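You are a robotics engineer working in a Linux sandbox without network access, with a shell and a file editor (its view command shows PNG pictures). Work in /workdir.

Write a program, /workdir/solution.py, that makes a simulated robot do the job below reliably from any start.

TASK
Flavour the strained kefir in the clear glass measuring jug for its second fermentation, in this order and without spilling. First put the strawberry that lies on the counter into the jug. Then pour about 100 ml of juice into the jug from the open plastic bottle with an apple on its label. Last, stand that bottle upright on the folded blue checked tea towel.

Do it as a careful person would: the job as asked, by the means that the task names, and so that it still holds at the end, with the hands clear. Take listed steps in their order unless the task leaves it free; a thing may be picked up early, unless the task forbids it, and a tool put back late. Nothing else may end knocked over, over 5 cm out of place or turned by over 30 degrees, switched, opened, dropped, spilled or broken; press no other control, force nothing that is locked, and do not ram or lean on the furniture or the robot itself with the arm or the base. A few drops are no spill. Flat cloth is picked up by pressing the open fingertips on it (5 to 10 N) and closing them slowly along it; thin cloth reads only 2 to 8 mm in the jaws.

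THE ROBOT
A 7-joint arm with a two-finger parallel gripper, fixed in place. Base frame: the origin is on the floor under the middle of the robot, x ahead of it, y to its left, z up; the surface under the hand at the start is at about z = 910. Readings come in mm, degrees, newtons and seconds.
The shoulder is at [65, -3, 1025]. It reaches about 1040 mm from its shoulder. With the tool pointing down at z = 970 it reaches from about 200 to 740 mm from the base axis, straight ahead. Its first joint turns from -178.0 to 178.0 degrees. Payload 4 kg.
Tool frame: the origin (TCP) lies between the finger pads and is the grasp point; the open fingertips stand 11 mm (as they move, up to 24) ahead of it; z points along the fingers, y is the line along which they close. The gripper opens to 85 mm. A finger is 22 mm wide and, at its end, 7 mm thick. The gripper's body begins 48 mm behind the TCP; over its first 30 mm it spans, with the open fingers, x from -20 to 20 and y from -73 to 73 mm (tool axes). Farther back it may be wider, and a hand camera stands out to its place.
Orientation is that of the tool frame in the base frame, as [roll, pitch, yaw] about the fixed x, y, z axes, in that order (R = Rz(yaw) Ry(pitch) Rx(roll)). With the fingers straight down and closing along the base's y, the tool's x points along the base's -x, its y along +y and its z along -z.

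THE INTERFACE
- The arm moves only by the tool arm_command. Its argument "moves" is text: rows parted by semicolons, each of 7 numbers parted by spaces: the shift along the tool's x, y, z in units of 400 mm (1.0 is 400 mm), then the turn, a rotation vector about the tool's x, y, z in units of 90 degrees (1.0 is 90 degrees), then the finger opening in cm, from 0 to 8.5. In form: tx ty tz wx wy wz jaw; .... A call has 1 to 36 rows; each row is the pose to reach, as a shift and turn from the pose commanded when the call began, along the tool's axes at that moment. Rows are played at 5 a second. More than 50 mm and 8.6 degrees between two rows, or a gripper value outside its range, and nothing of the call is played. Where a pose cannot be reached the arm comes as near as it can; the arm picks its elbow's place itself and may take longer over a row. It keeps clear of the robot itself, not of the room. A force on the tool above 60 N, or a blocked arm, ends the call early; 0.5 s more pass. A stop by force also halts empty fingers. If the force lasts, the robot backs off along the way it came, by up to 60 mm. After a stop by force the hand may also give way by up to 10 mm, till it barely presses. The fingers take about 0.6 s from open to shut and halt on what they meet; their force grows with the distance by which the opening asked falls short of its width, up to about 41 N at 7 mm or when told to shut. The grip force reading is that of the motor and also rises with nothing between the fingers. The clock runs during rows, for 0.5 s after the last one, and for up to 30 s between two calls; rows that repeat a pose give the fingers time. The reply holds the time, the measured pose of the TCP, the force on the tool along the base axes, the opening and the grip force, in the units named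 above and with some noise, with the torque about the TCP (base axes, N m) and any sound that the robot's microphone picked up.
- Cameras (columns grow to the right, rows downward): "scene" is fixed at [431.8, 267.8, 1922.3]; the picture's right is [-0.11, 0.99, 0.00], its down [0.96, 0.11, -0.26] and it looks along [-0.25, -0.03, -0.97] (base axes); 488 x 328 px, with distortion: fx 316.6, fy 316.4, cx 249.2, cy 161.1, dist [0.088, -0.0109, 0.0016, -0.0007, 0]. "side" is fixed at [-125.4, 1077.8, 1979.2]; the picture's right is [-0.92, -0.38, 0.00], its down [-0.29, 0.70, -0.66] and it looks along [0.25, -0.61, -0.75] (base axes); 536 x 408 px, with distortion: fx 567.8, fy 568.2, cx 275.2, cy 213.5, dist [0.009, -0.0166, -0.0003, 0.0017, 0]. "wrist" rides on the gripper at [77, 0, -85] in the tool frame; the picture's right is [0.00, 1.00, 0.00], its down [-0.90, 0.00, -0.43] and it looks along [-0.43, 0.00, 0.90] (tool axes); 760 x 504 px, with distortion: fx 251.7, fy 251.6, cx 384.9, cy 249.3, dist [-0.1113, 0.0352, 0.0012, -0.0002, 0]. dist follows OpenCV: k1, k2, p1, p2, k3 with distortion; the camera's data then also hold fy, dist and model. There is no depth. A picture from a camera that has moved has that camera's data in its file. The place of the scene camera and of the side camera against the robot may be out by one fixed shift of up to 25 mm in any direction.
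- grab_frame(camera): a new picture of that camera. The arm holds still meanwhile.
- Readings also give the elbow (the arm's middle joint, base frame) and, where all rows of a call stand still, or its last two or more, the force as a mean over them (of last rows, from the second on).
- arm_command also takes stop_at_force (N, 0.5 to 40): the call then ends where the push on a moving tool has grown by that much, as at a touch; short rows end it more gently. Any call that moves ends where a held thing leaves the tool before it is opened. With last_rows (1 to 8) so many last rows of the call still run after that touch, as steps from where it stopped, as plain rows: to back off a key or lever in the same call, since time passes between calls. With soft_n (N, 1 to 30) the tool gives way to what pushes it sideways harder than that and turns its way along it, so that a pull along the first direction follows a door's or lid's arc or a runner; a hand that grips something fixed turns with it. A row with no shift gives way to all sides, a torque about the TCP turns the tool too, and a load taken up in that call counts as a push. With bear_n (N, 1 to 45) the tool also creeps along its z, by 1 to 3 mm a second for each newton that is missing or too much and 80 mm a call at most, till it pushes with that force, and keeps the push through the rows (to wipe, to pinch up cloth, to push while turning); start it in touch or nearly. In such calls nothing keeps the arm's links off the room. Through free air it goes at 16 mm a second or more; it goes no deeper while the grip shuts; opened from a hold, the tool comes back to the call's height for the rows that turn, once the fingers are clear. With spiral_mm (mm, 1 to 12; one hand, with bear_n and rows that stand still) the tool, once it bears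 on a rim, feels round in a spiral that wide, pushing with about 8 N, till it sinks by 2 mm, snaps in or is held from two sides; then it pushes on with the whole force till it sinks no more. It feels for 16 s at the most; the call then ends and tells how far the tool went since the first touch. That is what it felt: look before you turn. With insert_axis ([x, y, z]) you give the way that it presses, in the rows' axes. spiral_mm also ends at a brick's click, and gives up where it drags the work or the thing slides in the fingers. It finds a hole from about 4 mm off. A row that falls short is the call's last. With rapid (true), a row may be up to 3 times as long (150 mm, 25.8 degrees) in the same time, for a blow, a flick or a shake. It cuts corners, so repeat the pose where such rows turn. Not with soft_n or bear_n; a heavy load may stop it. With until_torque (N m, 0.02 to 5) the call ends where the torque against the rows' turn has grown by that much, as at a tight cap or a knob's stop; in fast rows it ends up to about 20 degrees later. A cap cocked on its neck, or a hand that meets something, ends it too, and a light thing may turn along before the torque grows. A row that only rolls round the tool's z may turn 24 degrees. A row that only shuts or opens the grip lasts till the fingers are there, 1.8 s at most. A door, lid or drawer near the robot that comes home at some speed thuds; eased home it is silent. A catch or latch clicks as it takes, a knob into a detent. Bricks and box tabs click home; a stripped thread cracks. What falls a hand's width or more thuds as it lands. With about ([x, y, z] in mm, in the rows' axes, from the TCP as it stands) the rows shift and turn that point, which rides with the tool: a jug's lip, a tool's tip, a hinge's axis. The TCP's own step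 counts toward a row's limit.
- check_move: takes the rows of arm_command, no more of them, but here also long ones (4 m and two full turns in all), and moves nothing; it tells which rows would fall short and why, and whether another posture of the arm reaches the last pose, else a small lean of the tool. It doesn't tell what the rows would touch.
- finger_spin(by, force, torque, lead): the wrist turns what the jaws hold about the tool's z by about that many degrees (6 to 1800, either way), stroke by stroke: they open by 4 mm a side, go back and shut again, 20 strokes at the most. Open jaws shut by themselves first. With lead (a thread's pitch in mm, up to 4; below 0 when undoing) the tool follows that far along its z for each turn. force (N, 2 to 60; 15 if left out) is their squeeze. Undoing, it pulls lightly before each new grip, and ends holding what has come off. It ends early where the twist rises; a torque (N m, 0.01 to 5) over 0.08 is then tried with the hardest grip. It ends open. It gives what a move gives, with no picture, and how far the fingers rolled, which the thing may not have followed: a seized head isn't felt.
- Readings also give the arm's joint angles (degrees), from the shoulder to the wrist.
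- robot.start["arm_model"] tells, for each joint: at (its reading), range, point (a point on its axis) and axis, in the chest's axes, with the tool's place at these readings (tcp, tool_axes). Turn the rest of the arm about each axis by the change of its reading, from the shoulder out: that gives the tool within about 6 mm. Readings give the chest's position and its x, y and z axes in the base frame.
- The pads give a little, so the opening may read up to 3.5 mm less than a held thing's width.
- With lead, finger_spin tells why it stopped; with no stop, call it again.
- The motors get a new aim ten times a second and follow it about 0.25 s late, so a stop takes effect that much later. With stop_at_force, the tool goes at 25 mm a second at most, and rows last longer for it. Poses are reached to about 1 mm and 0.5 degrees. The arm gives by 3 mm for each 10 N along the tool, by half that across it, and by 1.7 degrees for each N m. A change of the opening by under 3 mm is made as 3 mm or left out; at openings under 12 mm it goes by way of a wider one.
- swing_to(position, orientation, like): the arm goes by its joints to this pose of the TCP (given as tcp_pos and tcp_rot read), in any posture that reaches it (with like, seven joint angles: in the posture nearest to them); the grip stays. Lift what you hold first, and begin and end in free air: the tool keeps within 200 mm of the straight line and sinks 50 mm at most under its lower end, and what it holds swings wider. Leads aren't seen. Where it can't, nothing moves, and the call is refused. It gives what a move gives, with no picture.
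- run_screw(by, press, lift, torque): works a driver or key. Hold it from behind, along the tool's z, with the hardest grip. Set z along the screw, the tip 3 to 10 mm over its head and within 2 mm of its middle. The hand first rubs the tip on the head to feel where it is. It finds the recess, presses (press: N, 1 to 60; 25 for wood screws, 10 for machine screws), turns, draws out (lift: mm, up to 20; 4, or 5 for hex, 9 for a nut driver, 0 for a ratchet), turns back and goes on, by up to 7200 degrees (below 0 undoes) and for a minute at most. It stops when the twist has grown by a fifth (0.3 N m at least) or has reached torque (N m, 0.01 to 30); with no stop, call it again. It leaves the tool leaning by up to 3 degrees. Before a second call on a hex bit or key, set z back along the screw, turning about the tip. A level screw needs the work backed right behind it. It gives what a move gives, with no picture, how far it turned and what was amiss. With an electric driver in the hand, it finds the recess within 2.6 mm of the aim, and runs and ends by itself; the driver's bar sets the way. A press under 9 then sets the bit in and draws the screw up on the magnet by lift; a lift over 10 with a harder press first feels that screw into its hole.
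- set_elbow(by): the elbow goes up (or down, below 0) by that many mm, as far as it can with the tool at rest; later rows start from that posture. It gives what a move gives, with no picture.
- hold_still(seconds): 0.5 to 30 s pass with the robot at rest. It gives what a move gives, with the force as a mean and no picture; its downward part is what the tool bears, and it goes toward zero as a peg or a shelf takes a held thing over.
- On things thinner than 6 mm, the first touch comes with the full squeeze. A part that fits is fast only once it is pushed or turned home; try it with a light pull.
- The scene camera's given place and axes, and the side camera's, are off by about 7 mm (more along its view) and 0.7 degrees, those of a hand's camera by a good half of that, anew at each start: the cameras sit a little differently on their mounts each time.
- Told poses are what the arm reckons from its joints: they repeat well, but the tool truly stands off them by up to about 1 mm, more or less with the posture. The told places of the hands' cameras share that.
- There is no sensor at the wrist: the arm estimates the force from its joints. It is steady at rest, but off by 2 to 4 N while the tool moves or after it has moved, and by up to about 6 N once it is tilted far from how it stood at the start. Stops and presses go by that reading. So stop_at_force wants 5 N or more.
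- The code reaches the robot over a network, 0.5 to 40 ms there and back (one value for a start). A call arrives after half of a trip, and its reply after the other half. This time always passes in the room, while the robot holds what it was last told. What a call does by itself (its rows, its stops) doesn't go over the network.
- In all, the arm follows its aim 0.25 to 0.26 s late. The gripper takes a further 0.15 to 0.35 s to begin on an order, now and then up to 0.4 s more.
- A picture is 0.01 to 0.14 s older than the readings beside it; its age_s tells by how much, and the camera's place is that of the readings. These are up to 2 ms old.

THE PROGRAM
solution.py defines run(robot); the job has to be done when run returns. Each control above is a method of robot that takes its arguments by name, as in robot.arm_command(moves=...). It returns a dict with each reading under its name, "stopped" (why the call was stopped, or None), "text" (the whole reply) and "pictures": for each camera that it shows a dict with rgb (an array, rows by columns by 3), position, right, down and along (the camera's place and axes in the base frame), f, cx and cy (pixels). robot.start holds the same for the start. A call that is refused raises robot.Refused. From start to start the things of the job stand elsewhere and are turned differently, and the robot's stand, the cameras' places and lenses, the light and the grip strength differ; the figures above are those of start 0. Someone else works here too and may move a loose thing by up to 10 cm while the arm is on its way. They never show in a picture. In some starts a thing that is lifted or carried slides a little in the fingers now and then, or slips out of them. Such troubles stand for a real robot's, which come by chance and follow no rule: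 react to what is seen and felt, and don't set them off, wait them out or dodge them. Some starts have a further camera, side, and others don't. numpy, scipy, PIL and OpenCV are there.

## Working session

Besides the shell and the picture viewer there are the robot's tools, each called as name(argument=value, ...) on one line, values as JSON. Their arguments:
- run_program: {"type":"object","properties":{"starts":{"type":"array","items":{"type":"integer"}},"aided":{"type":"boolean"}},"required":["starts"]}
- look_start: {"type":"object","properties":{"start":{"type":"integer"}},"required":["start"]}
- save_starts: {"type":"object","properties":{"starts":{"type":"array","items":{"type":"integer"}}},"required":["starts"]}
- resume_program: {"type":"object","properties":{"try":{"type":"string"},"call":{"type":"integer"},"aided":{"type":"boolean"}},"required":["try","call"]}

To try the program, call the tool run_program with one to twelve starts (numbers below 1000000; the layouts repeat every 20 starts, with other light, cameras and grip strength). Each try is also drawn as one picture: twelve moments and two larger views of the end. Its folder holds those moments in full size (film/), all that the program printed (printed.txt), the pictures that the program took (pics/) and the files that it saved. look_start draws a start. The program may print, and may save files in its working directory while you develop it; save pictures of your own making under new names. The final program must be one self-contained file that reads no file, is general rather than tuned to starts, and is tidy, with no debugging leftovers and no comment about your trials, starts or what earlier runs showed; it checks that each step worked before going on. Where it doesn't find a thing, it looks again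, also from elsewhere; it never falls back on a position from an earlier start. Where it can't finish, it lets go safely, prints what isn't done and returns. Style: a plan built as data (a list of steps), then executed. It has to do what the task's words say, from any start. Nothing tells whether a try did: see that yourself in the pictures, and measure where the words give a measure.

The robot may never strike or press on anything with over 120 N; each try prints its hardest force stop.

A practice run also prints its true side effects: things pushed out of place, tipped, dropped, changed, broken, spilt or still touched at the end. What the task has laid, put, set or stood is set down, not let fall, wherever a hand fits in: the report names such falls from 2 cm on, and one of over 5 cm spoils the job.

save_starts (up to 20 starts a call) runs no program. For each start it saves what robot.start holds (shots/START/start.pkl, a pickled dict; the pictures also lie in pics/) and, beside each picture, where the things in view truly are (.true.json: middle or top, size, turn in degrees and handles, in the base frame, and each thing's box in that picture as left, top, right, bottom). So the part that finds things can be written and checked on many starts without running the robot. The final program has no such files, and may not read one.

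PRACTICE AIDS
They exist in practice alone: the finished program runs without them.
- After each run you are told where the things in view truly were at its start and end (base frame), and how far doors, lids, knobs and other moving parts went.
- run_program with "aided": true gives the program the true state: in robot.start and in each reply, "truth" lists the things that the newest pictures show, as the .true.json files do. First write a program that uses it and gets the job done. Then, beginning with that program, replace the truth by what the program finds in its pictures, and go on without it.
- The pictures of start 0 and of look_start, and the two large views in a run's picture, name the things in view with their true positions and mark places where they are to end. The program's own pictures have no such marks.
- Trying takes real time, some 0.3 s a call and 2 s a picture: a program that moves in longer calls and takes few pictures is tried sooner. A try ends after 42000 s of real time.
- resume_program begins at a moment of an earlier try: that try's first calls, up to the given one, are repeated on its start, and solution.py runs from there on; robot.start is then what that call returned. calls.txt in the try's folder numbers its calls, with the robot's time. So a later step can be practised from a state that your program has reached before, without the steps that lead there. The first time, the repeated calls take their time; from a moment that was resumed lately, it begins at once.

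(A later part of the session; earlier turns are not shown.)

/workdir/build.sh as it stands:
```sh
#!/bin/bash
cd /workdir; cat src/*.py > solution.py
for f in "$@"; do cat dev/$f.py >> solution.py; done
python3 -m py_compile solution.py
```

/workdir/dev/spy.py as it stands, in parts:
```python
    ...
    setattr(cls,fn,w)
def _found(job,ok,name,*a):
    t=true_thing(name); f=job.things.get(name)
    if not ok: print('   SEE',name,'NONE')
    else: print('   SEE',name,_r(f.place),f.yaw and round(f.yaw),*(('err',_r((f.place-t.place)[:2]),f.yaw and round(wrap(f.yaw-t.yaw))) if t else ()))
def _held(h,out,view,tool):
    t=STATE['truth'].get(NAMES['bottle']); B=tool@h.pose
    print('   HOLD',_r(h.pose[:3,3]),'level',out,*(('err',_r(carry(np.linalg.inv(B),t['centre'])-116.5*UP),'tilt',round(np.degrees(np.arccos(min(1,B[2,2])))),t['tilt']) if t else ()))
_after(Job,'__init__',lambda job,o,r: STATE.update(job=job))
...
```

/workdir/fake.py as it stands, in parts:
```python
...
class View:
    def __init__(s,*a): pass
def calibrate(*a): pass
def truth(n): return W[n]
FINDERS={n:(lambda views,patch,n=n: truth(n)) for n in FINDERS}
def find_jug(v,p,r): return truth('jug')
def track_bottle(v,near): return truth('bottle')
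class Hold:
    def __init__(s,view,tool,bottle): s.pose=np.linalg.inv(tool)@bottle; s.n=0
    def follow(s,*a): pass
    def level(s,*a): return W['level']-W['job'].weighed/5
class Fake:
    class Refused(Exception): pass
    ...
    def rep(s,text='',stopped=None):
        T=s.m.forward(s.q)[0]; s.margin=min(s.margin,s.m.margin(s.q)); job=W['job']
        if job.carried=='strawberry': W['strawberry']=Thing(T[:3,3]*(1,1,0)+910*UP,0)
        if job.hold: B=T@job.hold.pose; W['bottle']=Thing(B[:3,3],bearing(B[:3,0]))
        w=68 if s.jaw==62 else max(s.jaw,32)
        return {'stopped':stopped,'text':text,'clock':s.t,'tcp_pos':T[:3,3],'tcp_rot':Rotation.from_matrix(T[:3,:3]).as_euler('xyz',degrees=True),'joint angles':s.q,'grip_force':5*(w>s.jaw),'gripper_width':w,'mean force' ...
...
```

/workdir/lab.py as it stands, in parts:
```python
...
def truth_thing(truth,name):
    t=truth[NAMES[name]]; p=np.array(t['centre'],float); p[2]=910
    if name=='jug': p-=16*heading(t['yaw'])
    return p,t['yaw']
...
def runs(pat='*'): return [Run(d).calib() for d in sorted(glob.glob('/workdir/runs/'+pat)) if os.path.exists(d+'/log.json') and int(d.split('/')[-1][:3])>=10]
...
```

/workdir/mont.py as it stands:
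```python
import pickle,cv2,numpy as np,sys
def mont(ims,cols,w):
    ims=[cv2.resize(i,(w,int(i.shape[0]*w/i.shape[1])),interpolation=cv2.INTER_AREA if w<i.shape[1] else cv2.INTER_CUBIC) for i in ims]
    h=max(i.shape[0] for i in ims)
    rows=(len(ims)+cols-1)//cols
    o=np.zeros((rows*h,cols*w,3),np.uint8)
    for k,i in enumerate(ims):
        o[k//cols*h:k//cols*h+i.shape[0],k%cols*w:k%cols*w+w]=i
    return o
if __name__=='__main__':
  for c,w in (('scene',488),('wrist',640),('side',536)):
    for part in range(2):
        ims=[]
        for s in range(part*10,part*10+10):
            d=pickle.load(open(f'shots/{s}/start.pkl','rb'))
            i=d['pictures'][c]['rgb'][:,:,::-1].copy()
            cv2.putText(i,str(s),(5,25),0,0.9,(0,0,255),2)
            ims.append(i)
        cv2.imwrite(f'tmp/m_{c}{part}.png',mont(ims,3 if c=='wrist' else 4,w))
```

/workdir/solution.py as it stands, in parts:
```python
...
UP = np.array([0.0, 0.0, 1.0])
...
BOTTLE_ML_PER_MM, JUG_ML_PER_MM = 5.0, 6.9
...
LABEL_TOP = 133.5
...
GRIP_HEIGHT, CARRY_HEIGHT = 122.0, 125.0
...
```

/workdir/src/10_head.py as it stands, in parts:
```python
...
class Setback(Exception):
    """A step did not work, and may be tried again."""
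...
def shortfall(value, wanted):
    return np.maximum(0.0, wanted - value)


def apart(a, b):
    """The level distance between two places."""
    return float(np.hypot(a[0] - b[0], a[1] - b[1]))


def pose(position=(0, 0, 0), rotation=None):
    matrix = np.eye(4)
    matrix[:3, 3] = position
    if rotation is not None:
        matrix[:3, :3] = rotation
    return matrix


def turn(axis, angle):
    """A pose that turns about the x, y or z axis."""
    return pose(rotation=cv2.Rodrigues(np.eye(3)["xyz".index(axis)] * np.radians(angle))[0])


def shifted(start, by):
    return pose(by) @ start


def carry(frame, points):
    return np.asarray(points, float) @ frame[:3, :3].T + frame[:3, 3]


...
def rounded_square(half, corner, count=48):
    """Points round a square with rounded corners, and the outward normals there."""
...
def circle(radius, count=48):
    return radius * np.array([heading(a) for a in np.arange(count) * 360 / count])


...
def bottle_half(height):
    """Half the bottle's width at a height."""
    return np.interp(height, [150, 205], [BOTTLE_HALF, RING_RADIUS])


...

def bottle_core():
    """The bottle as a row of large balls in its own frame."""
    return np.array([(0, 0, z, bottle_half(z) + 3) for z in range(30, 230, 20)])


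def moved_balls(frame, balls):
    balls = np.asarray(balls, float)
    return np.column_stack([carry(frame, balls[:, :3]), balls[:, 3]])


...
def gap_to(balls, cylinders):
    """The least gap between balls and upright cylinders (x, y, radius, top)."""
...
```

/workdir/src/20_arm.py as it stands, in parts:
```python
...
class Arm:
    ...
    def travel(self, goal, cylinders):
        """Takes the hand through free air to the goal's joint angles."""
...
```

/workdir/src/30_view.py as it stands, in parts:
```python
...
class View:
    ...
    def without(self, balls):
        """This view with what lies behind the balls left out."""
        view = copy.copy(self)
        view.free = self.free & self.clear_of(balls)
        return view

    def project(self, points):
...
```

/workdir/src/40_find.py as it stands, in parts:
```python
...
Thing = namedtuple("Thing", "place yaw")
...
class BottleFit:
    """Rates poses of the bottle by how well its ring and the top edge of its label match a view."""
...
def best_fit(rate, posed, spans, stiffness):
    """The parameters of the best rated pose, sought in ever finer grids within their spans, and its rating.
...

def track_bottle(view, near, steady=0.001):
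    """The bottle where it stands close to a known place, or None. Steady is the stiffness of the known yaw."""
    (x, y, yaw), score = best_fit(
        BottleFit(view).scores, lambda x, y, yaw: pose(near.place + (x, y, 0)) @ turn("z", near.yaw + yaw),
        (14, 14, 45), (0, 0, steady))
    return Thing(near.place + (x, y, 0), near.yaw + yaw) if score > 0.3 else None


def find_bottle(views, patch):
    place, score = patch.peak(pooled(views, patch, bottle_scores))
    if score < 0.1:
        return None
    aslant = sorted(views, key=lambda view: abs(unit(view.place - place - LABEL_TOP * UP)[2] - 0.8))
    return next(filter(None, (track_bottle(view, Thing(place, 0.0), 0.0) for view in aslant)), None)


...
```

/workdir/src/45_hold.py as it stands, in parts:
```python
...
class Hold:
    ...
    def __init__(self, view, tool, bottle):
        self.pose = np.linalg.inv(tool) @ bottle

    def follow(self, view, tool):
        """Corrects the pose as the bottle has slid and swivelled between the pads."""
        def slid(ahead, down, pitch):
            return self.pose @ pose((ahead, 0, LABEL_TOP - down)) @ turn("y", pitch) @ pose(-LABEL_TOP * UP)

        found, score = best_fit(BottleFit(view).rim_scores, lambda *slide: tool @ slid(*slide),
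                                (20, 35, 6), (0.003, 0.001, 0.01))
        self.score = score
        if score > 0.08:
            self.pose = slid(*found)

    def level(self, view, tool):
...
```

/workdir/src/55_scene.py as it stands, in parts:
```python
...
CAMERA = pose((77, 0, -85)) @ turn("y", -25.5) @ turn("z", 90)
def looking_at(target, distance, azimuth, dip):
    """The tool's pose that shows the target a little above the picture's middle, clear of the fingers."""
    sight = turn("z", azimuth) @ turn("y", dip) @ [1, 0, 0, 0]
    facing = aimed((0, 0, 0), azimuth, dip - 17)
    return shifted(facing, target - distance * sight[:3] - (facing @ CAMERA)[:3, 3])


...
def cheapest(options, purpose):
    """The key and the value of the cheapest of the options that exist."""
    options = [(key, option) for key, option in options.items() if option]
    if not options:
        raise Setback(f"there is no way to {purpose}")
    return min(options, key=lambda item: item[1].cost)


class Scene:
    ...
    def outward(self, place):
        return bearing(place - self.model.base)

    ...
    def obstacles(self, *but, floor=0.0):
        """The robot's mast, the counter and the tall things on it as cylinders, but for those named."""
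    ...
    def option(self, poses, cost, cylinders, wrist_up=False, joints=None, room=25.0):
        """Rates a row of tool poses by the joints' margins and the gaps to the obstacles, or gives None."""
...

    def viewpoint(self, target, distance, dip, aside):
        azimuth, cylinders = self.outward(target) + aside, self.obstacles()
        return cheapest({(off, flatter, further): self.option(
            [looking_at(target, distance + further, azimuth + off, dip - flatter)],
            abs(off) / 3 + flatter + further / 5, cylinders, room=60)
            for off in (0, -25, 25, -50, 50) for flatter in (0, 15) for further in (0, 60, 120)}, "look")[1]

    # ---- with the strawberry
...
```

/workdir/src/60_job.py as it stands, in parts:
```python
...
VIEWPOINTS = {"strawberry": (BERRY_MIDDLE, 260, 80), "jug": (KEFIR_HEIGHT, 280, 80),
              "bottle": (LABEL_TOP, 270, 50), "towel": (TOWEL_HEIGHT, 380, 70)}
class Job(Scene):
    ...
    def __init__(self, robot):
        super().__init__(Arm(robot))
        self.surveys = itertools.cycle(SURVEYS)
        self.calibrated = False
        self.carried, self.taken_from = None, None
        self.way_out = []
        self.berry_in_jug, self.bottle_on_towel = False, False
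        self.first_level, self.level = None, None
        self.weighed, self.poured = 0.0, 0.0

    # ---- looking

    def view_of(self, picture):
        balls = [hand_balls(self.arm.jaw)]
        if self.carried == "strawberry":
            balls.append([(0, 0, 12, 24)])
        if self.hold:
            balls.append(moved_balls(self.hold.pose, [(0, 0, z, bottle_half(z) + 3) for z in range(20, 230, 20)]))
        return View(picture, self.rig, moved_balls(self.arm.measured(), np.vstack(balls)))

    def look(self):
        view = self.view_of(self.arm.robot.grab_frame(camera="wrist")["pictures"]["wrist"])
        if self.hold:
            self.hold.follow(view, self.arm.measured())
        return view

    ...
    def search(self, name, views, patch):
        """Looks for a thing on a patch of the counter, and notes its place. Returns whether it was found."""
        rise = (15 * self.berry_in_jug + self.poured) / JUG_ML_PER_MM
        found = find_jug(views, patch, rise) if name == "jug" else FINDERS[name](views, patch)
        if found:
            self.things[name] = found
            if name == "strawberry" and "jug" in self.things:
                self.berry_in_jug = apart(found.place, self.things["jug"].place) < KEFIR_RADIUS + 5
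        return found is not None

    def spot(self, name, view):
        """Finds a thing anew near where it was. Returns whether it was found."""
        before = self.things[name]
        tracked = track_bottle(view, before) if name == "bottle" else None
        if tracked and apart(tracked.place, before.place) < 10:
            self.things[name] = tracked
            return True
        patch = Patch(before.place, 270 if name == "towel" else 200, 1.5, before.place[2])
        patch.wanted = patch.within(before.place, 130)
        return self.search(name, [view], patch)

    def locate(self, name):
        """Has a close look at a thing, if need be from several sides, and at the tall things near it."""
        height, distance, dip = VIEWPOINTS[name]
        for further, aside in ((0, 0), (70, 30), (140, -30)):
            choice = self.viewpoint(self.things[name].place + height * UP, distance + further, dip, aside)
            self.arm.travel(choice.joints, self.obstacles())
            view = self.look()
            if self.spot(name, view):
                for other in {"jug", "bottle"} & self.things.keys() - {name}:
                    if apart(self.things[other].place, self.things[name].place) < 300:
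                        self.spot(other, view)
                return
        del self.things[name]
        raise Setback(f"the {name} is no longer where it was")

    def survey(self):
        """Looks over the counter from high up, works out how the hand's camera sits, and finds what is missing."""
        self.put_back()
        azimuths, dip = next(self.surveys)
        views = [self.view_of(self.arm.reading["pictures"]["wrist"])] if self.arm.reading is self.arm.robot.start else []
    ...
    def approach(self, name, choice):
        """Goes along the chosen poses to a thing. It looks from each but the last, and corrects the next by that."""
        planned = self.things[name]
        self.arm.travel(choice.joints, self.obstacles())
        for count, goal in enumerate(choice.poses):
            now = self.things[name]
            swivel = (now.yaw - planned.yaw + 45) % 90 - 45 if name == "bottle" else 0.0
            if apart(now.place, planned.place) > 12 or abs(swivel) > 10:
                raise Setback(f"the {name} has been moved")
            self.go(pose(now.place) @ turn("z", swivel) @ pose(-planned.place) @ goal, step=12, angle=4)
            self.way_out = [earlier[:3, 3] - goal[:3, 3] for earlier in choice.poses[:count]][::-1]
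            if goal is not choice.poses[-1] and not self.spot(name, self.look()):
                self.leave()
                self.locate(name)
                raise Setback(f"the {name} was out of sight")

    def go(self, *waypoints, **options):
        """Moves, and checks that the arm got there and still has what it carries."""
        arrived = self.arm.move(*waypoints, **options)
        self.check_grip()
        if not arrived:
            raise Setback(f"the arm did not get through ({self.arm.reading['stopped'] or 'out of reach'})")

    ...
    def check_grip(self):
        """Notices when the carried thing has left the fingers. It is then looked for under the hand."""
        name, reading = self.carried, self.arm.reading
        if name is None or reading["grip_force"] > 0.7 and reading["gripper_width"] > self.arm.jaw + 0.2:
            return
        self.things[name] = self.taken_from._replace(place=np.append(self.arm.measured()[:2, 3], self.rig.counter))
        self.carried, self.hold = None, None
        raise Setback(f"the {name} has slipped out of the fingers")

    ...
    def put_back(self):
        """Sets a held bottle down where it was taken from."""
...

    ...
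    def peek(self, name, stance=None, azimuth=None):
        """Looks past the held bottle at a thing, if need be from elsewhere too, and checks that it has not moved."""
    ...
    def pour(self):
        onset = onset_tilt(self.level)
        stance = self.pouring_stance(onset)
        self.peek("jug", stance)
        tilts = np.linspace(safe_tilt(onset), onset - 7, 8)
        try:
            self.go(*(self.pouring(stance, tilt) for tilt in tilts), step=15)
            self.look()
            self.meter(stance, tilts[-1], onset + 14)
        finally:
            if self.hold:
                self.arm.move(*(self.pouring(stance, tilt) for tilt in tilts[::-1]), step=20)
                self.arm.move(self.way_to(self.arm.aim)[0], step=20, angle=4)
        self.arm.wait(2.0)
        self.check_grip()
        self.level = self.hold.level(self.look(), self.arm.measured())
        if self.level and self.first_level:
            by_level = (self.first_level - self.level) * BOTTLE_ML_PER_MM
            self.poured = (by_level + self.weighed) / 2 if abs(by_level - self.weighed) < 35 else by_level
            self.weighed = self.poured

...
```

```bash
cd /workdir && grep -vE "^ *$" runs/011_start1/printed.txt | sed -E 's/ q \[[^]]*\]//' | sed -n '/take_bottle/,$p' | head -90 | cut -c1-190
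```

```text
40 arm_c set_jaw/take_bottle/_run_code t 59.8 [407.2, 240.8, 1093.9] F [-0.85, -0.6, -1.57] w 85.1 0.0
41 swing travel/locate/take_bottle t 63.0 [443.5, 109.9, 1096.1] F [-1.0, 0.7, -1.5] w 85.1 0.0
42 swing travel/locate/take_bottle t 66.2 [466.1, -104.5, 1139.9] F [-1.9, 0.8, -0.5] w 85.1 0.1
43 PIC 10 locate take_bottle _run_code
   SEE bottle [603.6, -57.5, 909.9] 10 err [-0.4, -0.5] 2
44 swing travel/approach/take_bottle t 69.2 [610.7, -206.0, 1201.4] F [-2.1, 1.7, -0.2] w 85.1 0.0
45 swing travel/approach/take_bottle t 72.0 [686.4, -231.0, 1268.3] F [-2.0, -0.3, -1.3] w 85.1 0.2
46 swing travel/approach/take_bottle t 74.7 [669.5, -175.2, 1290.9] F [-0.8, 1.6, -0.3] w 85.1 0.1
47 swing travel/approach/take_bottle t 77.5 [560.0, -48.2, 1278.1] F [1.2, 1.5, -2.0] w 85.1 0.0
48 swing travel/approach/take_bottle t 78.7 [598.4, -26.8, 1186.3] F [-1.0, 0.4, 0.1] w 85.1 0.1
49 arm_c approach/take_bottle/_run_code t 79.4 [598.2, -26.9, 1186.6] F [-1.07, 0.39, 0.11] w 85.1 0.1
50 PIC 11 approach take_bottle _run_code
   SEE bottle [601.2, -56.8, 909.9] 0 err [-2.8, 0.2] -8
Trying to pick up the bottle: the bottle has been moved.
51 arm_c set_jaw/recover/_run_code t 80.3 [598.2, -26.9, 1186.7] F [-1.08, 0.39, 0.1] w 85.1 0.1
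52 arm_c set_jaw/take_bottle/_run_code t 81.0 [598.2, -26.8, 1186.6] F [-1.1, 0.4, 0.1] w 85.1 0.0
53 swing travel/locate/take_bottle t 83.7 [694.8, -77.9, 1349.1] F [-2.7, 0.5, -0.4] w 85.1 0.1
54 swing travel/locate/take_bottle t 86.3 [646.7, -23.6, 1339.9] F [-1.8, 0.3, 0.3] w 85.1 0.0
55 swing travel/locate/take_bottle t 89.0 [457.4, -41.5, 1139.7] F [-0.8, 0.6, -0.5] w 85.1 0.0
56 PIC 12 locate take_bottle _run_code
   SEE bottle [602.8, -58.9, 909.9] 6 err [-1.2, -1.9] -2
57 swing travel/approach/take_bottle t 92.0 [654.4, -34.9, 1355.4] F [-3.1, 1.6, -0.7] w 85.1 0.0
58 swing travel/approach/take_bottle t 94.7 [699.1, -92.4, 1361.1] F [-1.6, 1.6, 0.2] w 85.1 0.0
59 swing travel/approach/take_bottle t 97.4 [599.7, -27.7, 1186.7] F [-0.3, 0.0, 0.6] w 85.1 0.1
60 arm_c approach/take_bottle/_run_code t 98.1 [600.0, -27.9, 1186.7] F [-0.42, 0.14, 0.6] w 85.1 0.1
61 PIC 13 approach take_bottle _run_code
   SEE bottle [600.7, -56.1, 909.9] -2 err [-3.3, 0.9] -10
62 arm_c approach/take_bottle/_run_code t 99.2 [602.5, -25.0, 1166.9] F [-0.5, 2.0, 0.2] w 85.1 0.0
63 PIC 14 approach take_bottle _run_code
   SEE bottle [600.7, -56.1, 909.9] -14 err [-3.3, 0.9] -22
Trying to pick up the bottle: the bottle has been moved.
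64 arm_c set_jaw/recover/_run_code t 100.1 [602.5, -25.0, 1166.8] F [-0.8, 2.41, 0.41] w 85.1 0.0
65 arm_c leave/recover/_run_code t 101.0 [601.9, -25.0, 1186.6] F [-0.1, 1.5, -1.3] w 85.1 0.0
66 arm_c set_jaw/take_bottle/_run_code t 101.7 [601.8, -25.2, 1186.6] F [-0.07, 1.47, -1.29] w 85.1 0.1
67 swing travel/locate/take_bottle t 104.5 [702.2, -133.2, 1379.5] F [-1.3, 1.2, -0.7] w 85.1 0.1
68 swing travel/locate/take_bottle t 107.3 [668.9, -64.9, 1378.5] F [-2.4, 0.9, 0.1] w 85.1 0.1
69 swing travel/locate/take_bottle t 110.1 [457.2, -41.2, 1139.1] F [-1.2, -0.4, -0.6] w 85.1 0.1
70 PIC 15 locate take_bottle _run_code
   SEE bottle [602.8, -58.9, 909.9] 7 err [-1.2, -1.9] -1
71 swing travel/approach/take_bottle t 113.1 [653.5, -24.6, 1354.8] F [-3.7, 1.5, -0.4] w 85.1 0.1
72 swing travel/approach/take_bottle t 116.0 [699.1, -86.4, 1361.8] F [-0.8, 1.1, -1.2] w 85.1 0.0
73 swing travel/approach/take_bottle t 118.7 [599.1, -27.8, 1187.0] F [-0.2, 0.5, -1.5] w 85.1 0.0
74 arm_c approach/take_bottle/_run_code t 119.3 [599.1, -27.7, 1186.7] F [-0.42, 0.46, -1.41] w 85.1 0.1
75 PIC 16 approach take_bottle _run_code
   SEE bottle [601.1, -56.5, 909.9] -2 err [-2.9, 0.5] -10
76 arm_c approach/take_bottle/_run_code t 120.6 [602.7, -24.8, 1166.5] F [-1.6, 1.9, -0.4] w 85.1 0.2
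77 PIC 17 approach take_bottle _run_code
   SEE bottle [601.1, -56.5, 909.9] -17 err [-2.9, 0.5] -25
Trying to pick up the bottle: the bottle has been moved.
78 arm_c set_jaw/recover/_run_code t 121.5 [602.5, -25.2, 1167.1] F [-1.76, 1.65, -0.06] w 85.1 0.1
79 arm_c leave/recover/_run_code t 122.4 [601.7, -24.8, 1187.2] F [-0.6, 1.9, -1.9] w 85.1 0.0
80 arm_c set_jaw/take_bottle/_run_code t 123.1 [601.7, -25.1, 1187.0] F [-0.56, 1.91, -2.02] w 85.1 0.2
81 swing travel/locate/take_bottle t 125.9 [702.1, -135.3, 1375.0] F [-1.3, 1.9, -1.4] w 85.1 0.1
82 swing travel/locate/take_bottle t 128.7 [669.0, -69.1, 1373.9] F [-0.7, 0.7, 0.4] w 85.1 0.0
83 swing travel/locate/take_bottle t 131.4 [456.8, -41.4, 1139.5] F [-2.3, -0.1, -0.4] w 85.1 0.0
84 PIC 18 locate take_bottle _run_code
   SEE bottle [603.0, -58.8, 909.9] 3 err [-1.0, -1.8] -5
85 swing travel/approach/take_bottle t 134.4 [510.5, -97.5, 1181.4] F [-2.8, 0.9, -0.4] w 85.1 0.1
86 swing travel/approach/take_bottle t 137.4 [527.2, -63.7, 1141.9] F [-2.7, 0.5, -0.2] w 85.1 0.1
87 arm_c approach/take_bottle/_run_code t 138.1 [527.3, -63.8, 1142.0] F [-2.52, 0.44, -0.24] w 85.1 0.0
88 PIC 19 approach take_bottle _run_code
   SEE bottle [602.6, -58.4, 909.9] 6 err [-1.4, -1.4] -2
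89 arm_c approach/take_bottle/_run_code t 139.4 [527.2, -67.3, 1117.3] F [-1.8, 0.9, -0.3] w 85.1 0.1
90 PIC 20 approach take_bottle _run_code
   SEE bottle [602.9, -58.7, 909.9] 9 err [-1.1, -1.7] 1
91 arm_c approach/take_bottle/_run_code t 141.1 [560.4, -65.6, 1074.5] F [-2.5, 0.9, 1.3] w 85.1 0.1
92 PIC 21 approach take_bottle _run_code
   SEE bottle [603.6, -59.1, 909.9] 7 err [-0.4, -2.1] -1
93 arm_c approach/take_bottle/_run_code t 142.8 [592.2, -60.5, 1031.3] F [-2.4, 0.8, -1.0] w 85.1 0.0
94 arm_c set_jaw/take_bottle/_run_code t 144.2 [592.3, -59.4, 1032.4] F [-2.58, 1.63, -0.25] w 69.6 17.4
95 PIC 22 take_bottle _run_code _run_module_as_main
   HOLD [-103.9, 0.3, 66.3] level 123.45185771641367 err [0.3, -0.2, 0.6] tilt 1 1
96 arm_c take_bottle/_run_code/_run_module_as_main t 145.4 [592.9, -60.8, 1041.6] F [-3.1, 0.0, -7.1] w 68.8 22.4
97 arm_c take_bottle/_run_code/_run_module_as_main t 147.7 [591.2, -60.8, 1156.8] F [-1.6, -0.6, -6.2] w 68.8 19.7
98 PIC 23 take_bottle _run_code _run_module_as_main
   HOLD [-136.2, 0.3, 82.5] level None err [1.4, -1.0, 0.4] tilt 0 0
99 arm_c carry_to/peek/pour t 154.8 [312.9, 197.5, 1171.7] F [0.5, -0.1, -6.4] w 68.8 16.5
100 PIC 24 peek pour _run_code
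   HOLD [-148.7, 0.4, 93.7] level None err [3.0, -1.7, 10.4] tilt 46 42
   SEE jug [408.4, 242.7, 909.9] None err [0.0, -0.7] None
101 arm_c pour/_run_code/_run_module_as_main t 157.9 [332.3, 239.7, 1076.3] F [0.4, -0.6, -7.7] w 66.9 14.0
102 PIC 25 pour _run_code _run_module_as_main
   HOLD [-148.7, 0.4, 93.7] level None err [19.2, -16.9, 5.5] tilt 72 49
103 arm_c meter/pour t 158.7 [332.1, 239.4, 1077.5] F [0.6, 0.1, -7.4] w 68.5 17.0
104 hold_ wait/meter/pour t 159.7 [332.2, 239.5, 1077.2] F [0.44, -0.39, -7.33] w 68.5 15.7
105 hold_ wait/meter/pour t 160.7 [332.2, 239.5, 1077.2] F [0.44, -0.42, -7.24] w 68.5 16.2
106 hold_ wait/meter/pour t 161.7 [332.2, 239.5, 1077.2] F [0.43, -0.43, -7.25] w 68.5 15.4
107 arm_c meter/pour t 162.4 [332.2, 239.7, 1078.2] F [-0.7, -0.7, -8.1] w 68.5 15.1
108 hold_ wait/meter/pour t 163.4 [332.1, 239.7, 1078.5] F [-0.67, -0.69, -8.03] w 68.5 15.6
109 hold_ wait/meter/pour t 164.4 [332.1, 239.7, 1078.4] F [-0.66, -0.66, -8.02] w 68.5 16.5
```

```bash
cd /workdir && python3 - <<'E'
import re
def sub(f,a,b):
    s=open(f).read(); assert s.count(a)==1,(f,a,s.count(a)); open(f,'w').write(s.replace(a,b))
J='src/60_job.py'; S='src/55_scene.py'
sub(J,"[(0, 0, z, bottle_half(z) + 3) for z in range(20, 230, 20)]","bottle_core()")
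sub(J,'''        rise = (15 * self.berry_in_jug + self.poured) / JUG_ML_PER_MM
''','''        if name != "bottle" and "bottle" in self.things:
            views = [view.without(moved_balls(pose(self.things["bottle"].place), bottle_core())) for view in views]
        rise = (15 * self.berry_in_jug + self.poured) / JUG_ML_PER_MM
''')
sub(J,'''        height, distance, dip = VIEWPOINTS[name]
        for further, aside in ((0, 0), (70, 30), (140, -30)):
            choice = self.viewpoint(self.things[name].place + height * UP, distance + further, dip, aside)
            self.arm.travel(choice.joints, self.obstacles())
            view = self.look()
            if self.spot(name, view):
                for other in {"jug", "bottle"} & self.things.keys() - {name}:
                    if apart(self.things[other].place, self.things[name].place) < 300:
                        self.spot(other, view)
                return
        del self.things[name]
''','''        height, distance, dip = VIEWPOINTS[name]
        place = self.things[name].place
        near = [other for other in ("bottle", "jug")
                if other != name and other in self.things and apart(self.things[other].place, place) < 300]
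        for further, aside in ((0, 0), (70, 30), (140, -30)):
            try:
                choice = self.viewpoint(name, place + height * UP, distance + further, dip, aside)
            except Setback:
                continue
            self.arm.travel(choice.joints, self.obstacles())
            view = self.look()
            for other in near:
                self.spot(other, view)
            if self.spot(name, view):
                return
        del self.things[name]
''')
sub(S,'''    def viewpoint(self, target, distance, dip, aside):
        azimuth, cylinders = self.outward(target) + aside, self.obstacles()
        return cheapest({(off, flatter, further): self.option(
            [looking_at(target, distance + further, azimuth + off, dip - flatter)],
            abs(off) / 3 + flatter + further / 5, cylinders, room=60)
            for off in (0, -25, 25, -50, 50) for flatter in (0, 15) for further in (0, 60, 120)}, "look")[1]
''','''    def viewpoint(self, name, target, distance, dip, aside):
        """A pose near the wanted one from which nothing tall hides a thing."""
        cylinders, screens, options = self.obstacles(), self.obstacles(name, "jug", "counter"), {}
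        for off, flatter, further in itertools.product((0, -25, 25, -50, 50, -80, 80), (0, 15), (0, 60, 120)):
            tool = looking_at(target, distance + further, self.outward(target) + aside + off, dip - flatter)
            sight = np.column_stack([np.linspace((tool @ CAMERA)[:3, 3], target, 15), np.zeros(15)])
            cost = abs(off) / 3 + flatter + further / 5 + shortfall(gap_to(sight, screens), 25)
            options[off, flatter, further] = self.option([tool], cost, cylinders, room=60)
        return cheapest(options, f"look at the {name}")[1]
''')
sub(J,"abs(swivel) > 10","abs(swivel) > 12")
sub(J,'''        self.carried, self.hold = None, None
        raise Setback(f"the {name} has slipped''','''        back = -100 * self.arm.aim[:3, 2]
        self.carried, self.hold, self.way_out = None, None, [back, back + 100 * UP] if self.hold else self.way_out
        raise Setback(f"the {name} has slipped''')
sub(J,'''        self.way_out = []
        self.look()

''','''        self.way_out = []
        self.look()
        self.check_hold()

    def check_hold(self):
        """Sets the bottle down for a new grip once it has slid too far."""
        if not self.hold.is_firm():
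            self.put_back()
            raise Setback("the bottle has slid in the fingers")

''')
sub(J,'''        self.peek("jug", stance)
''','''        self.peek("jug", stance)
        self.check_hold()
''')
H='src/45_hold.py'
sub(H,'''        if score > 0.08:
            self.pose = slid(*found)
''','''        if score > 0.25 and found[1] > -4:
            self.pose = slid(*found)

    def is_firm(self):
        """Whether the pads still lie on the flat faces, near the bottle's middle of mass."""
        ahead, _, height = np.linalg.inv(self.pose)[:3, 3]
        return abs(ahead) < 24 and height < GRIP_HEIGHT + 25
''')
sub('fake.py',"w=68 if s.jaw==62","w=68 if s.jaw==60")
sub('fake.py',"    def follow(s,*a): pass\n","    def follow(s,*a): pass\n    def is_firm(s): return True\n")
sub('fake.py',"    def __init__(s,*a): pass\n","    def __init__(s,*a): pass\n    def without(s,b): return s\n")
sub('dev/spy.py',"'level',out,","'score %.2f'%getattr(h,'score',0),'level',out and round(out,1),")
E
python3 fake.py 2>&1 | tail -30
```

```text
0 t=147 cpu=1.7 m=16 straw 2(38) straw 9(98) jug 2(100) bottl 20(23) bottl 12(14) pour 6(7) down 15(11) bottl 0(6) down 16(11) Done: 98
1 t=140 cpu=1.9 m=14 straw 10(36) straw 2(123) jug 1(102) bottl 11(28) bottl 20(14) pour 8(8) down 4(18) bottl 0(9) down 5(17) Done: 99
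2 t=137 cpu=1.8 m=14 straw 3(35) straw 2(200) jug 2(91) bottl 3(26) bottl 12(8) pour 6(18) down 5(22) bottl 0(7) down 6(12) Done: 100
3 t=135 cpu=1.7 m=14 straw 2(29) straw 24(64) jug 1(102) bottl 3(27) bottl 4(18) pour 7(11) down 14(9) bottl 0(6) down 16(9) Done: 99
4 t=144 cpu=1.8 m=10 straw 2(40) straw 1(157) jug 5(85) bottl 10(27) bottl 21(12) pour 6(17) down 9(12) bottl 0(8) down 6(12) Done: 98
5 t=140 cpu=1.5 m=12 straw 1(41) straw 3(161) jug 1(102) bottl 6(27) bottl 13(12) pour 7(14) down 27(10) bottl 13(3) down 6(11) Done: 99
6 t=148 cpu=1.4 m=12 straw 2(39) straw 20(55) jug 2(104) bottl 14(28) bottl 7(14) pour 6(7) down 11(11) bottl 0(6) down 13(11) Done: 99
7 t=147 cpu=1.7 m=17 straw 2(41) straw 1(169) jug 1(93) bottl 11(29) bottl 11(18) pour 6(17) down 5(14) bottl 0(7) down 5(14) Done: 99
8 t=139 cpu=1.5 m=14 straw 47(20) straw 67(5) jug 1(99) bottl 11(25) bottl 6(16) pour 6(11) down 5(20) bottl 0(6) down 6(11) Done: 99
9 t=137 cpu=1.5 m=15 straw 31(23) straw 80(4) jug 5(85) bottl 3(27) bottl 46(6) pour 6(18) down 4(15) bottl 0(10) down 5(19) Done: 99
10 t=136 cpu=1.8 m=17 straw 2(36) straw 22(110) jug 25(16) bottl 5(27) bottl 4(17) pour 5(18) down 4(18) bottl 0(7) down 5(15) Done: 99
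11 t=140 cpu=1.6 m=16 straw 31(25) straw 54(14) jug 1(96) bottl 12(25) bottl 21(12) pour 7(15) down 8(19) bottl 5(9) down 5(16) Done: 99
12 t=141 cpu=1.7 m=10 straw 3(41) straw 1(182) jug 9(80) bottl 5(27) bottl 5(18) pour 5(16) down 4(16) bottl 0(8) down 5(13) Done: 99
13 t=141 cpu=1.7 m=14 straw 1(34) straw 2(170) jug 10(78) bottl 11(27) bottl 4(18) pour 8(13) down 6(11) bottl 0(7) down 7(8) Done: 99
14 t=128 cpu=1.6 m=18 straw 2(40) straw 5(142) jug 1(88) bottl 3(27) bottl 6(9) pour 6(16) down 4(15) bottl 0(7) down 5(14) Done: 100
15 t=151 cpu=1.8 m=10 straw 11(32) straw 3(133) jug 25(18) bottl 13(28) bottl 35(8) pour 11(12) down 5(13) bottl 0(8) down 6(12) Done: 99
16 t=140 cpu=1.5 m=4 straw 3(33) straw 2(147) jug 1(92) bottl 11(28) bottl 82(2) pour 7(15) down 5(12) bottl 0(7) down 6(12) Done: 99
17 t=137 cpu=1.6 m=5 straw 2(42) straw 2(185) jug 1(99) bottl 3(27) bottl 5(18) pour 6(11) down 33(2) bottl 0(5) down 34(2) Done: 99
18 t=138 cpu=1.9 m=13 straw 2(30) straw 39(36) jug 20(30) bottl 2(27) bottl 6(18) pour 5(18) down 5(13) bottl 0(6) down 6(13) Done: 100
19 t=138 cpu=1.5 m=17 straw 10(40) straw 33(46) jug 1(99) bottl 11(29) bottl 11(14) pour 6(10) down 9(15) bottl 0(6) down 11(12) Done: 99
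```

```bash
cd /workdir && cat tmp/t3.py; cat > tmp/t7.py <<'E'
import sys; sys.path.insert(0,'/workdir')
from lab import *
for r in runs(sys.argv[1] if len(sys.argv)>1 else '01[01]*'):
    out=[]
    for i,l in enumerate(r.log):
        if l.get('held') is None and l.get('carried')!='bottle' and ('take_bottle' in l['who'] or 'grasp_bottle' in l['who']) and l['jaw']>80:
            v=r.view(i); p,yaw=truth_thing(l['truth'],'bottle')
            f=track_bottle(v,Thing(p+(3,-3,0),yaw+3)); g=track_bottle(v,Thing(p+(3,-3,0),yaw+30))
            out.append('%d%s '%(i,l['who'][0][0])+(' '.join('%.0f'%x for x in (*(f.place-p)[:2],(f.yaw-yaw+45)%90-45)) if f else 'NONE')+(' (%.0f)'%((g.yaw-yaw+45)%90-45) if g else ''))
    print(r.d[-12:],' | '.join(out))
E
python3 tmp/t7.py
```

```text
import sys; sys.path.insert(0,'/workdir')
from lab import *
class J(Job):
    def __init__(s,r): s.rig=r.rig; s.things={}; s.berry_in_jug=False; s.poured=0
def test(r,i,name,extra=None,z=0,poured=0):
    v=r.view(i,extra); j=J(r); j.poured=poured; P,yaw=truth_thing(v.log['truth'],name); P=P+z*UP
    out=''
    for off in ((0,0,0),(60,-50,0)):
        j.things={name:Thing(P+off,yaw)}; t=time.time(); ok=j.spot(name,v); f=j.things[name]
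        out+=' | '+('None' if not ok else '%s y%s'%((f.place-P)[:2],f.yaw and round(wrap(f.yaw-yaw))))+' %.1fs'%(time.time()-t)
    print(v.name,name,out)
for r in runs():
    for i in (4,5,6,7): test(r,i,'strawberry')
    for n in ('jug','bottle'): test(r,4,n)
    for i in (9,10): test(r,i,'jug',[(0,0,12,24)])
    test(r,11,'strawberry')
    for i in (13,14,15,16): test(r,i,'bottle')
    test(r,13,'jug',poured=15)
    def bb(i): return moved_balls(np.array(r.log[i]['held']),[(0, 0, z, bottle_half(z) + 3) for z in range(20, 230, 20)])
    test(r,20,'jug',bb(20),poured=15); test(r,23,'towel',bb(23)); test(r,25,'towel'); test(r,25,'bottle',z=17)
s/010_start0 13v -3 -1 1 (1) | 14g -2 0 -0 (-0) | 15g -1 -0 -3 (-2) | 16g -1 -1 -1 (-1) | 17g -1 -1 4 (4)
/010_start16 13v -0 0 2 (2) | 14g -0 -0 2 (2) | 15g -0 -0 1 (1) | 16g -0 -0 -1 (-1) | 17g -1 -0 1 (1)
s/010_start8 13v -2 -1 2 (2) | 14g -3 -1 1 (1) | 15g -2 -2 -1 (-1) | 16g -3 -2 -1 (-1) | 17g -3 -3 0 (0)
s/011_start1 10l -0 -1 2 (2) | 11a -3 0 -8 (-8) | 12l -1 -2 -2 (-2) | 13a -3 1 -10 (-10) | 14a -3 1 -21 (-23) | 15l -1 -2 -1 (-1) | 16a -3 1 -9 (-9) | 17a -3 0 -16 (-27) | 18l -1 -2 -1 (-1) | 19a -1 -1 -1 (-1) | 20a -1 -2 0 (1) | 21a -1 -2 -0 (40) | 26l NONE | 27l NONE | 28l NONE | 29l NONE | 30l NONE | 31l NONE | 32l NONE | 33l NONE
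s/011_start9 
```

```bash
cd /workdir && cat > tmp/t8.py <<'E'
import sys; sys.path.insert(0,'/workdir')
from lab import *
r=runs('011_start1')[0]; ims=[]
for i in (10,11,14,17,19,21):
    v=r.view(i); p,yaw=truth_thing(v.log['truth'],'bottle'); f=track_bottle(v,Thing(p,yaw))
    im=v.rgb[:,:,::-1].copy()
    for t,c in ((Thing(p,yaw),(0,255,0)),(f,(0,0,255))):
        for q in v.project(carry(pose(t.place)@turn('z',t.yaw),rounded_square(36,18,48)[0]+LABEL_TOP*UP)): cv2.circle(im,tuple(np.round(q).astype(int)),1,c,-1)
    print(i,v.place-p); ims.append(im[100:500,180:580])
cv2.imwrite('tmp/a.png',mont(ims,3,500))
E
python3 tmp/t8.py
```

```text
10 [-171.9  -56.1  345. ]
11 [-16.8 105.2 369.1]
14 [  3.6 107.4 349.6]
17 [  3.7 107.9 348.9]
19 [-126.1   -6.6  341.9]
21 [-92.5 -13.1 274.4]
```

View /workdir/tmp/a.png

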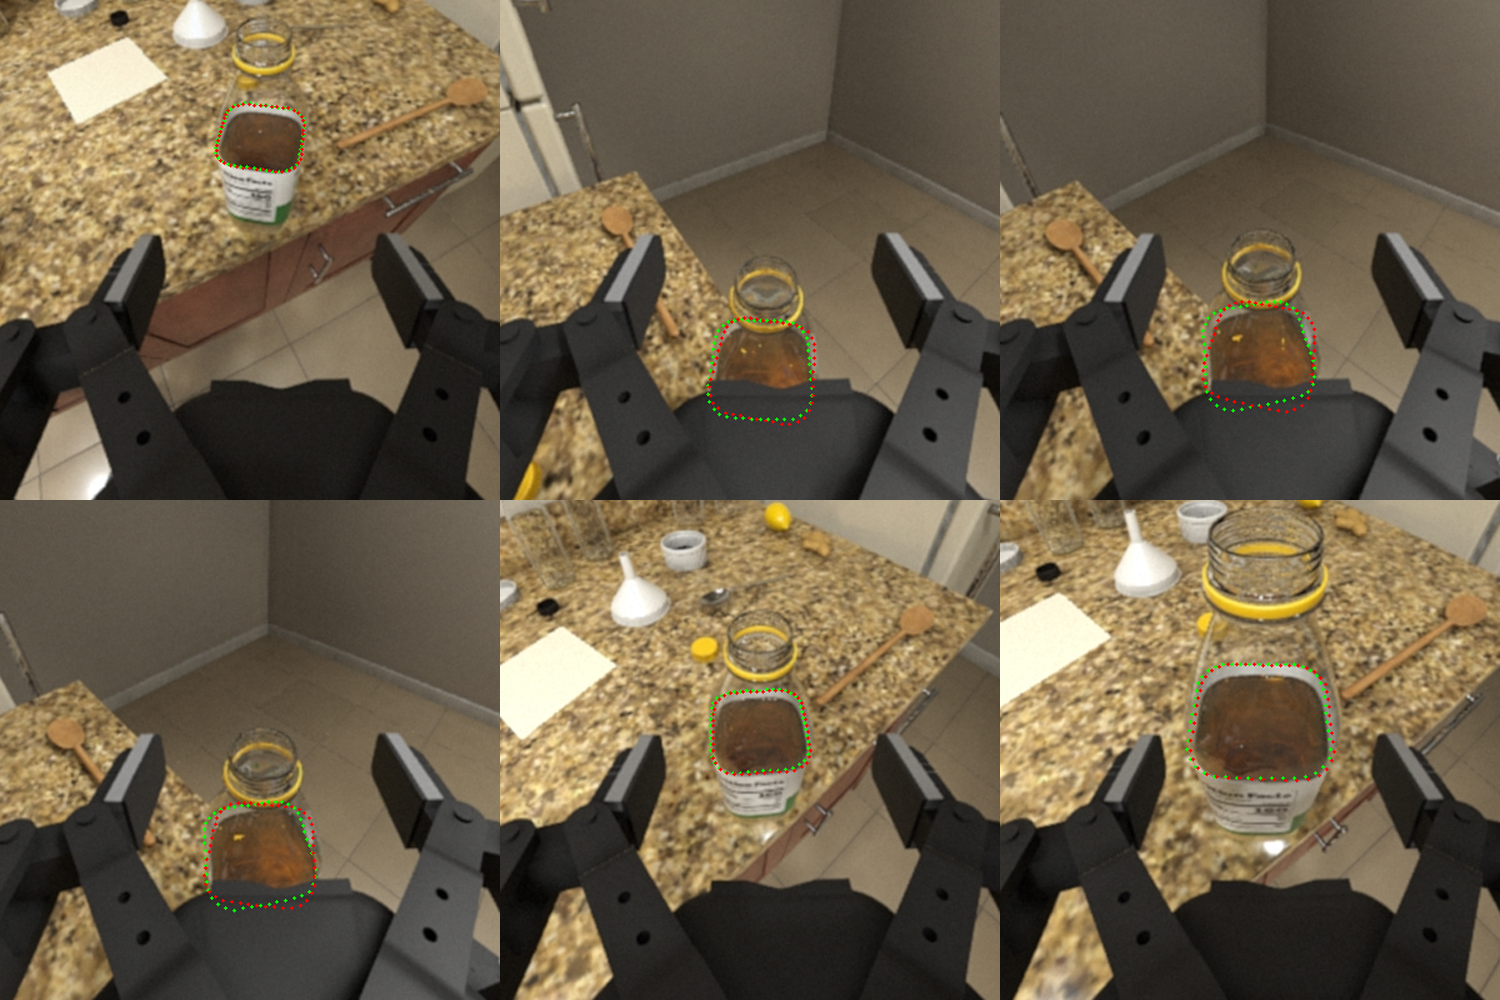

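```bash
cd /workdir && cat > ed.py <<'E'
def sub(f,a,b):
    import glob
    f=glob.glob('/workdir/src/%s*'%f)[0] if f.isdigit() else f
    s=open(f).read(); assert s.count(a)==1,(f,a,s.count(a)); open(f,'w').write(s.replace(a,b))
E
python3 - <<'E'
from ed import sub
sub('40','''def track_bottle(view, near, steady=0.001):
    """The bottle where it stands close to a known place, or None. Steady is the stiffness of the known yaw."""
    (x, y, yaw), score = best_fit(
        BottleFit(view).scores, lambda x, y, yaw: pose(near.place + (x, y, 0)) @ turn("z", near.yaw + yaw),
        (14, 14, 45), (0, 0, steady))
''','''def track_bottle(view, near, swivel):
    """The bottle where it stands close to a known place and turned by no more than the swivel, or None."""
    (x, y, yaw), score = best_fit(
        BottleFit(view).scores, lambda x, y, yaw: pose(near.place + (x, y, 0)) @ turn("z", near.yaw + yaw),
        (14, 14, swivel), (0, 0, 0))
''')
sub('40','track_bottle(view, Thing(place, 0.0), 0.0)','track_bottle(view, Thing(place, 0.0), 45)')
sub('60','''    def spot(self, name, view):
        """Finds a thing anew near where it was. Returns whether it was found."""
        before = self.things[name]
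        tracked = track_bottle(view, before) if''','''    def spot(self, name, view, swivel=0):
        """Finds a thing anew near where it was. Returns whether it was found."""
        before = self.things[name]
        tracked = track_bottle(view, before, swivel) if''')
sub('60','''            if self.spot(name, view):
                return
''','''            if self.spot(name, view, swivel=45):
                return
''')
sub('60','''            now = self.things[name]
            swivel = (now.yaw - planned.yaw + 45) % 90 - 45 if name == "bottle" else 0.0
            if apart(now.place, planned.place) > 12 or abs(swivel) > 12:
                raise Setback(f"the {name} has been moved")
            self.go(pose(now.place) @ turn("z", swivel) @ pose(-planned.place) @ goal, step=12, angle=4)
''','''            if apart(self.things[name].place, planned.place) > 12:
                raise Setback(f"the {name} has been moved")
            self.go(shifted(goal, self.things[name].place - planned.place), step=12, angle=4)
''')
sub('fake.py','def track_bottle(v,near)','def track_bottle(v,near,s)')
sub('dev/spy.py',"def _found(job,ok,name,*a):","def _found(job,ok,name,*a,**k):")
E
python3 fake.py 1 9 | cut -c1-150; ./build.sh spy
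```

```text
1 t=140 cpu=2.1 m=14 straw 10(36) straw 2(123) jug 1(102) bottl 11(28) bottl 20(14) pour 8(8) down 4(18) bottl 0(9) down 5(17) Done: 99
9 t=137 cpu=1.7 m=15 straw 31(23) straw 80(4) jug 5(85) bottl 3(27) bottl 46(6) pour 6(18) down 4(15) bottl 0(10) down 5(19) Done: 99
```

run_program(starts=[1,9,16,8], aided=true)

```text
start 1: the program ran to its end; ended at 161 s after 110 calls; force stops 0; side effects: none; picture: runs/014_start1/film.png
truly, at the start (base frame, mm): strawberry middle [600.0, 177.0, 925.0], turned 17.0 degrees; glass measuring jug middle [412.0, 259.0, 958.0], turned 77.0 degrees; apple juice bottle middle [604.0, -57.0, 1026.0], turned 8.0 degrees; folded tea towel middle [202.0, 540.0, 918.0], turned 85.0 degrees
truly, at the end (base frame, mm): strawberry middle [421.0, 215.0, 963.0], turned 38.0 degrees; glass measuring jug middle [412.0, 259.0, 958.0], turned 77.0 degrees; apple juice bottle middle [199.0, 541.0, 1043.0], turned -157.0 degrees; folded tea towel middle [201.0, 539.0, 918.0], turned 85.0 degrees; small glass bowl middle [325.0, 707.0, 939.0], turned -45.0 degrees; kitchen scale tare button middle [174.0, 741.0, 929.0], slid to -0.0 (shut 0.0, open 2.0); white plastic strainer middle [531.0, 663.0, 919.0], turned -45.0 degrees
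truly, parts that move: kitchen scale tare button slides from 0 (shut) to 2 (open) mm: -0 at the start, -0 to -0 on the way, -0 at the end; top left unit drawer slides from 0 (shut) to 475 (open) mm: 0 at the start, 0 to 0 on the way, 0 at the end; dial turns from 0 (shut) to 355 (open) degrees: 0 at the start, 0 to 0 on the way, 0 at the end

start 9: the program ran to its end; ended at 340 s after 253 calls; force stops 0; side effects: strawberry broken; picture: runs/014_start9/film.png
truly, at the start (base frame, mm): strawberry middle [716.0, 134.0, 925.0], turned -141.0 degrees; glass measuring jug middle [546.0, 322.0, 958.0], turned 15.0 degrees; apple juice bottle middle [646.0, 189.0, 1026.0], turned 49.0 degrees; folded tea towel middle [328.0, 419.0, 918.0], turned 108.0 degrees
truly, at the end (base frame, mm): strawberry middle [536.0, 288.0, 945.0], turned 41.0 degrees; glass measuring jug middle [546.0, 322.0, 958.0], turned 15.0 degrees; apple juice bottle middle [327.0, 415.0, 1043.0], turned 61.0 degrees; folded tea towel middle [328.0, 419.0, 918.0], turned 108.0 degrees; small glass bowl middle [361.0, 672.0, 939.0], turned -45.0 degrees; white plastic strainer middle [566.0, 628.0, 919.0], turned -45.0 degrees
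truly, parts that move: right middle cupboard door turns from 0 (shut) to 108 (open) degrees: 0 at the start, 0 to 0 on the way, 0 at the end; kitchen scale tare button slides from 0 (shut) to 2 (open) mm: -0 at the start, -0 to -0 on the way, -0 at the end

start 16: the program ran to its end; ended at 194 s after 135 calls; force stops 0; side effects: none; picture: runs/014_start16/film.png
truly, at the start (base frame, mm): strawberry middle [316.0, 248.0, 925.0], turned -147.0 degrees; glass measuring jug middle [519.0, 298.0, 958.0], turned 44.0 degrees; apple juice bottle middle [561.0, 125.0, 1026.0], turned -62.0 degrees; folded tea towel middle [232.0, 359.0, 918.0], turned -32.0 degrees
truly, at the end (base frame, mm): strawberry middle [497.0, 294.0, 946.0], turned -125.0 degrees; glass measuring jug middle [519.0, 298.0, 958.0], turned 44.0 degrees; apple juice bottle middle [231.0, 361.0, 1043.0], turned 28.0 degrees; folded tea towel middle [232.0, 359.0, 918.0], turned -32.0 degrees
truly, parts that move: left middle cupboard door turns from 0 (shut) to 108 (open) degrees: 0 at the start, 0 to 0 on the way, 0 at the end; kitchen scale tare button slides from 0 (shut) to 2 (open) mm: -0 at the start, -0 to -0 on the way, -0 at the end

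start 8: the program ran to its end; ended at 151 s after 102 calls; force stops 0; side effects: none; picture: runs/014_start8/film.png
truly, at the start (base frame, mm): strawberry middle [542.0, -451.0, 925.0], turned 67.0 degrees; glass measuring jug middle [519.0, -142.0, 958.0], turned 72.0 degrees; apple juice bottle middle [448.0, -430.0, 1026.0], turned -77.0 degrees; folded tea towel middle [404.0, 314.0, 918.0], turned -128.0 degrees
truly, at the end (base frame, mm): strawberry middle [491.0, -146.0, 962.0], turned 116.0 degrees; glass measuring jug middle [519.0, -142.0, 958.0], turned 72.0 degrees; apple juice bottle middle [407.0, 314.0, 1043.0], turned 4.0 degrees; folded tea towel middle [404.0, 314.0, 918.0], turned -128.0 degrees; kitchen scale tare button middle [597.0, 350.0, 929.0], slid to -0.0 (shut 0.0, open 2.0); small glass bowl middle [680.0, 220.0, 939.0], turned -90.0 degrees; kitchen scale middle [680.0, 410.0, 919.0], turned -87.0 degrees
truly, parts that move: kitchen scale tare button slides from 0 (shut) to 2 (open) mm: -0 at the start, -0 to -0 on the way, -0 at the end; dial turns from 0 (shut) to 355 (open) degrees: 0 at the start, 0 to 0 on the way, 0 at the end; top left unit drawer slides from 0 (shut) to 475 (open) mm: 0 at the start, 0 to 0 on the way, 0 at the end; kettle switch turns from 0 (shut) to 14 (open) degrees: 0 at the start, 0 to 0 on the way, 0 at the end; second left unit drawer slides from 0 (shut) to 475 (open) mm: 0 at the start, 0 to 0 on the way, 0 at the end
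```

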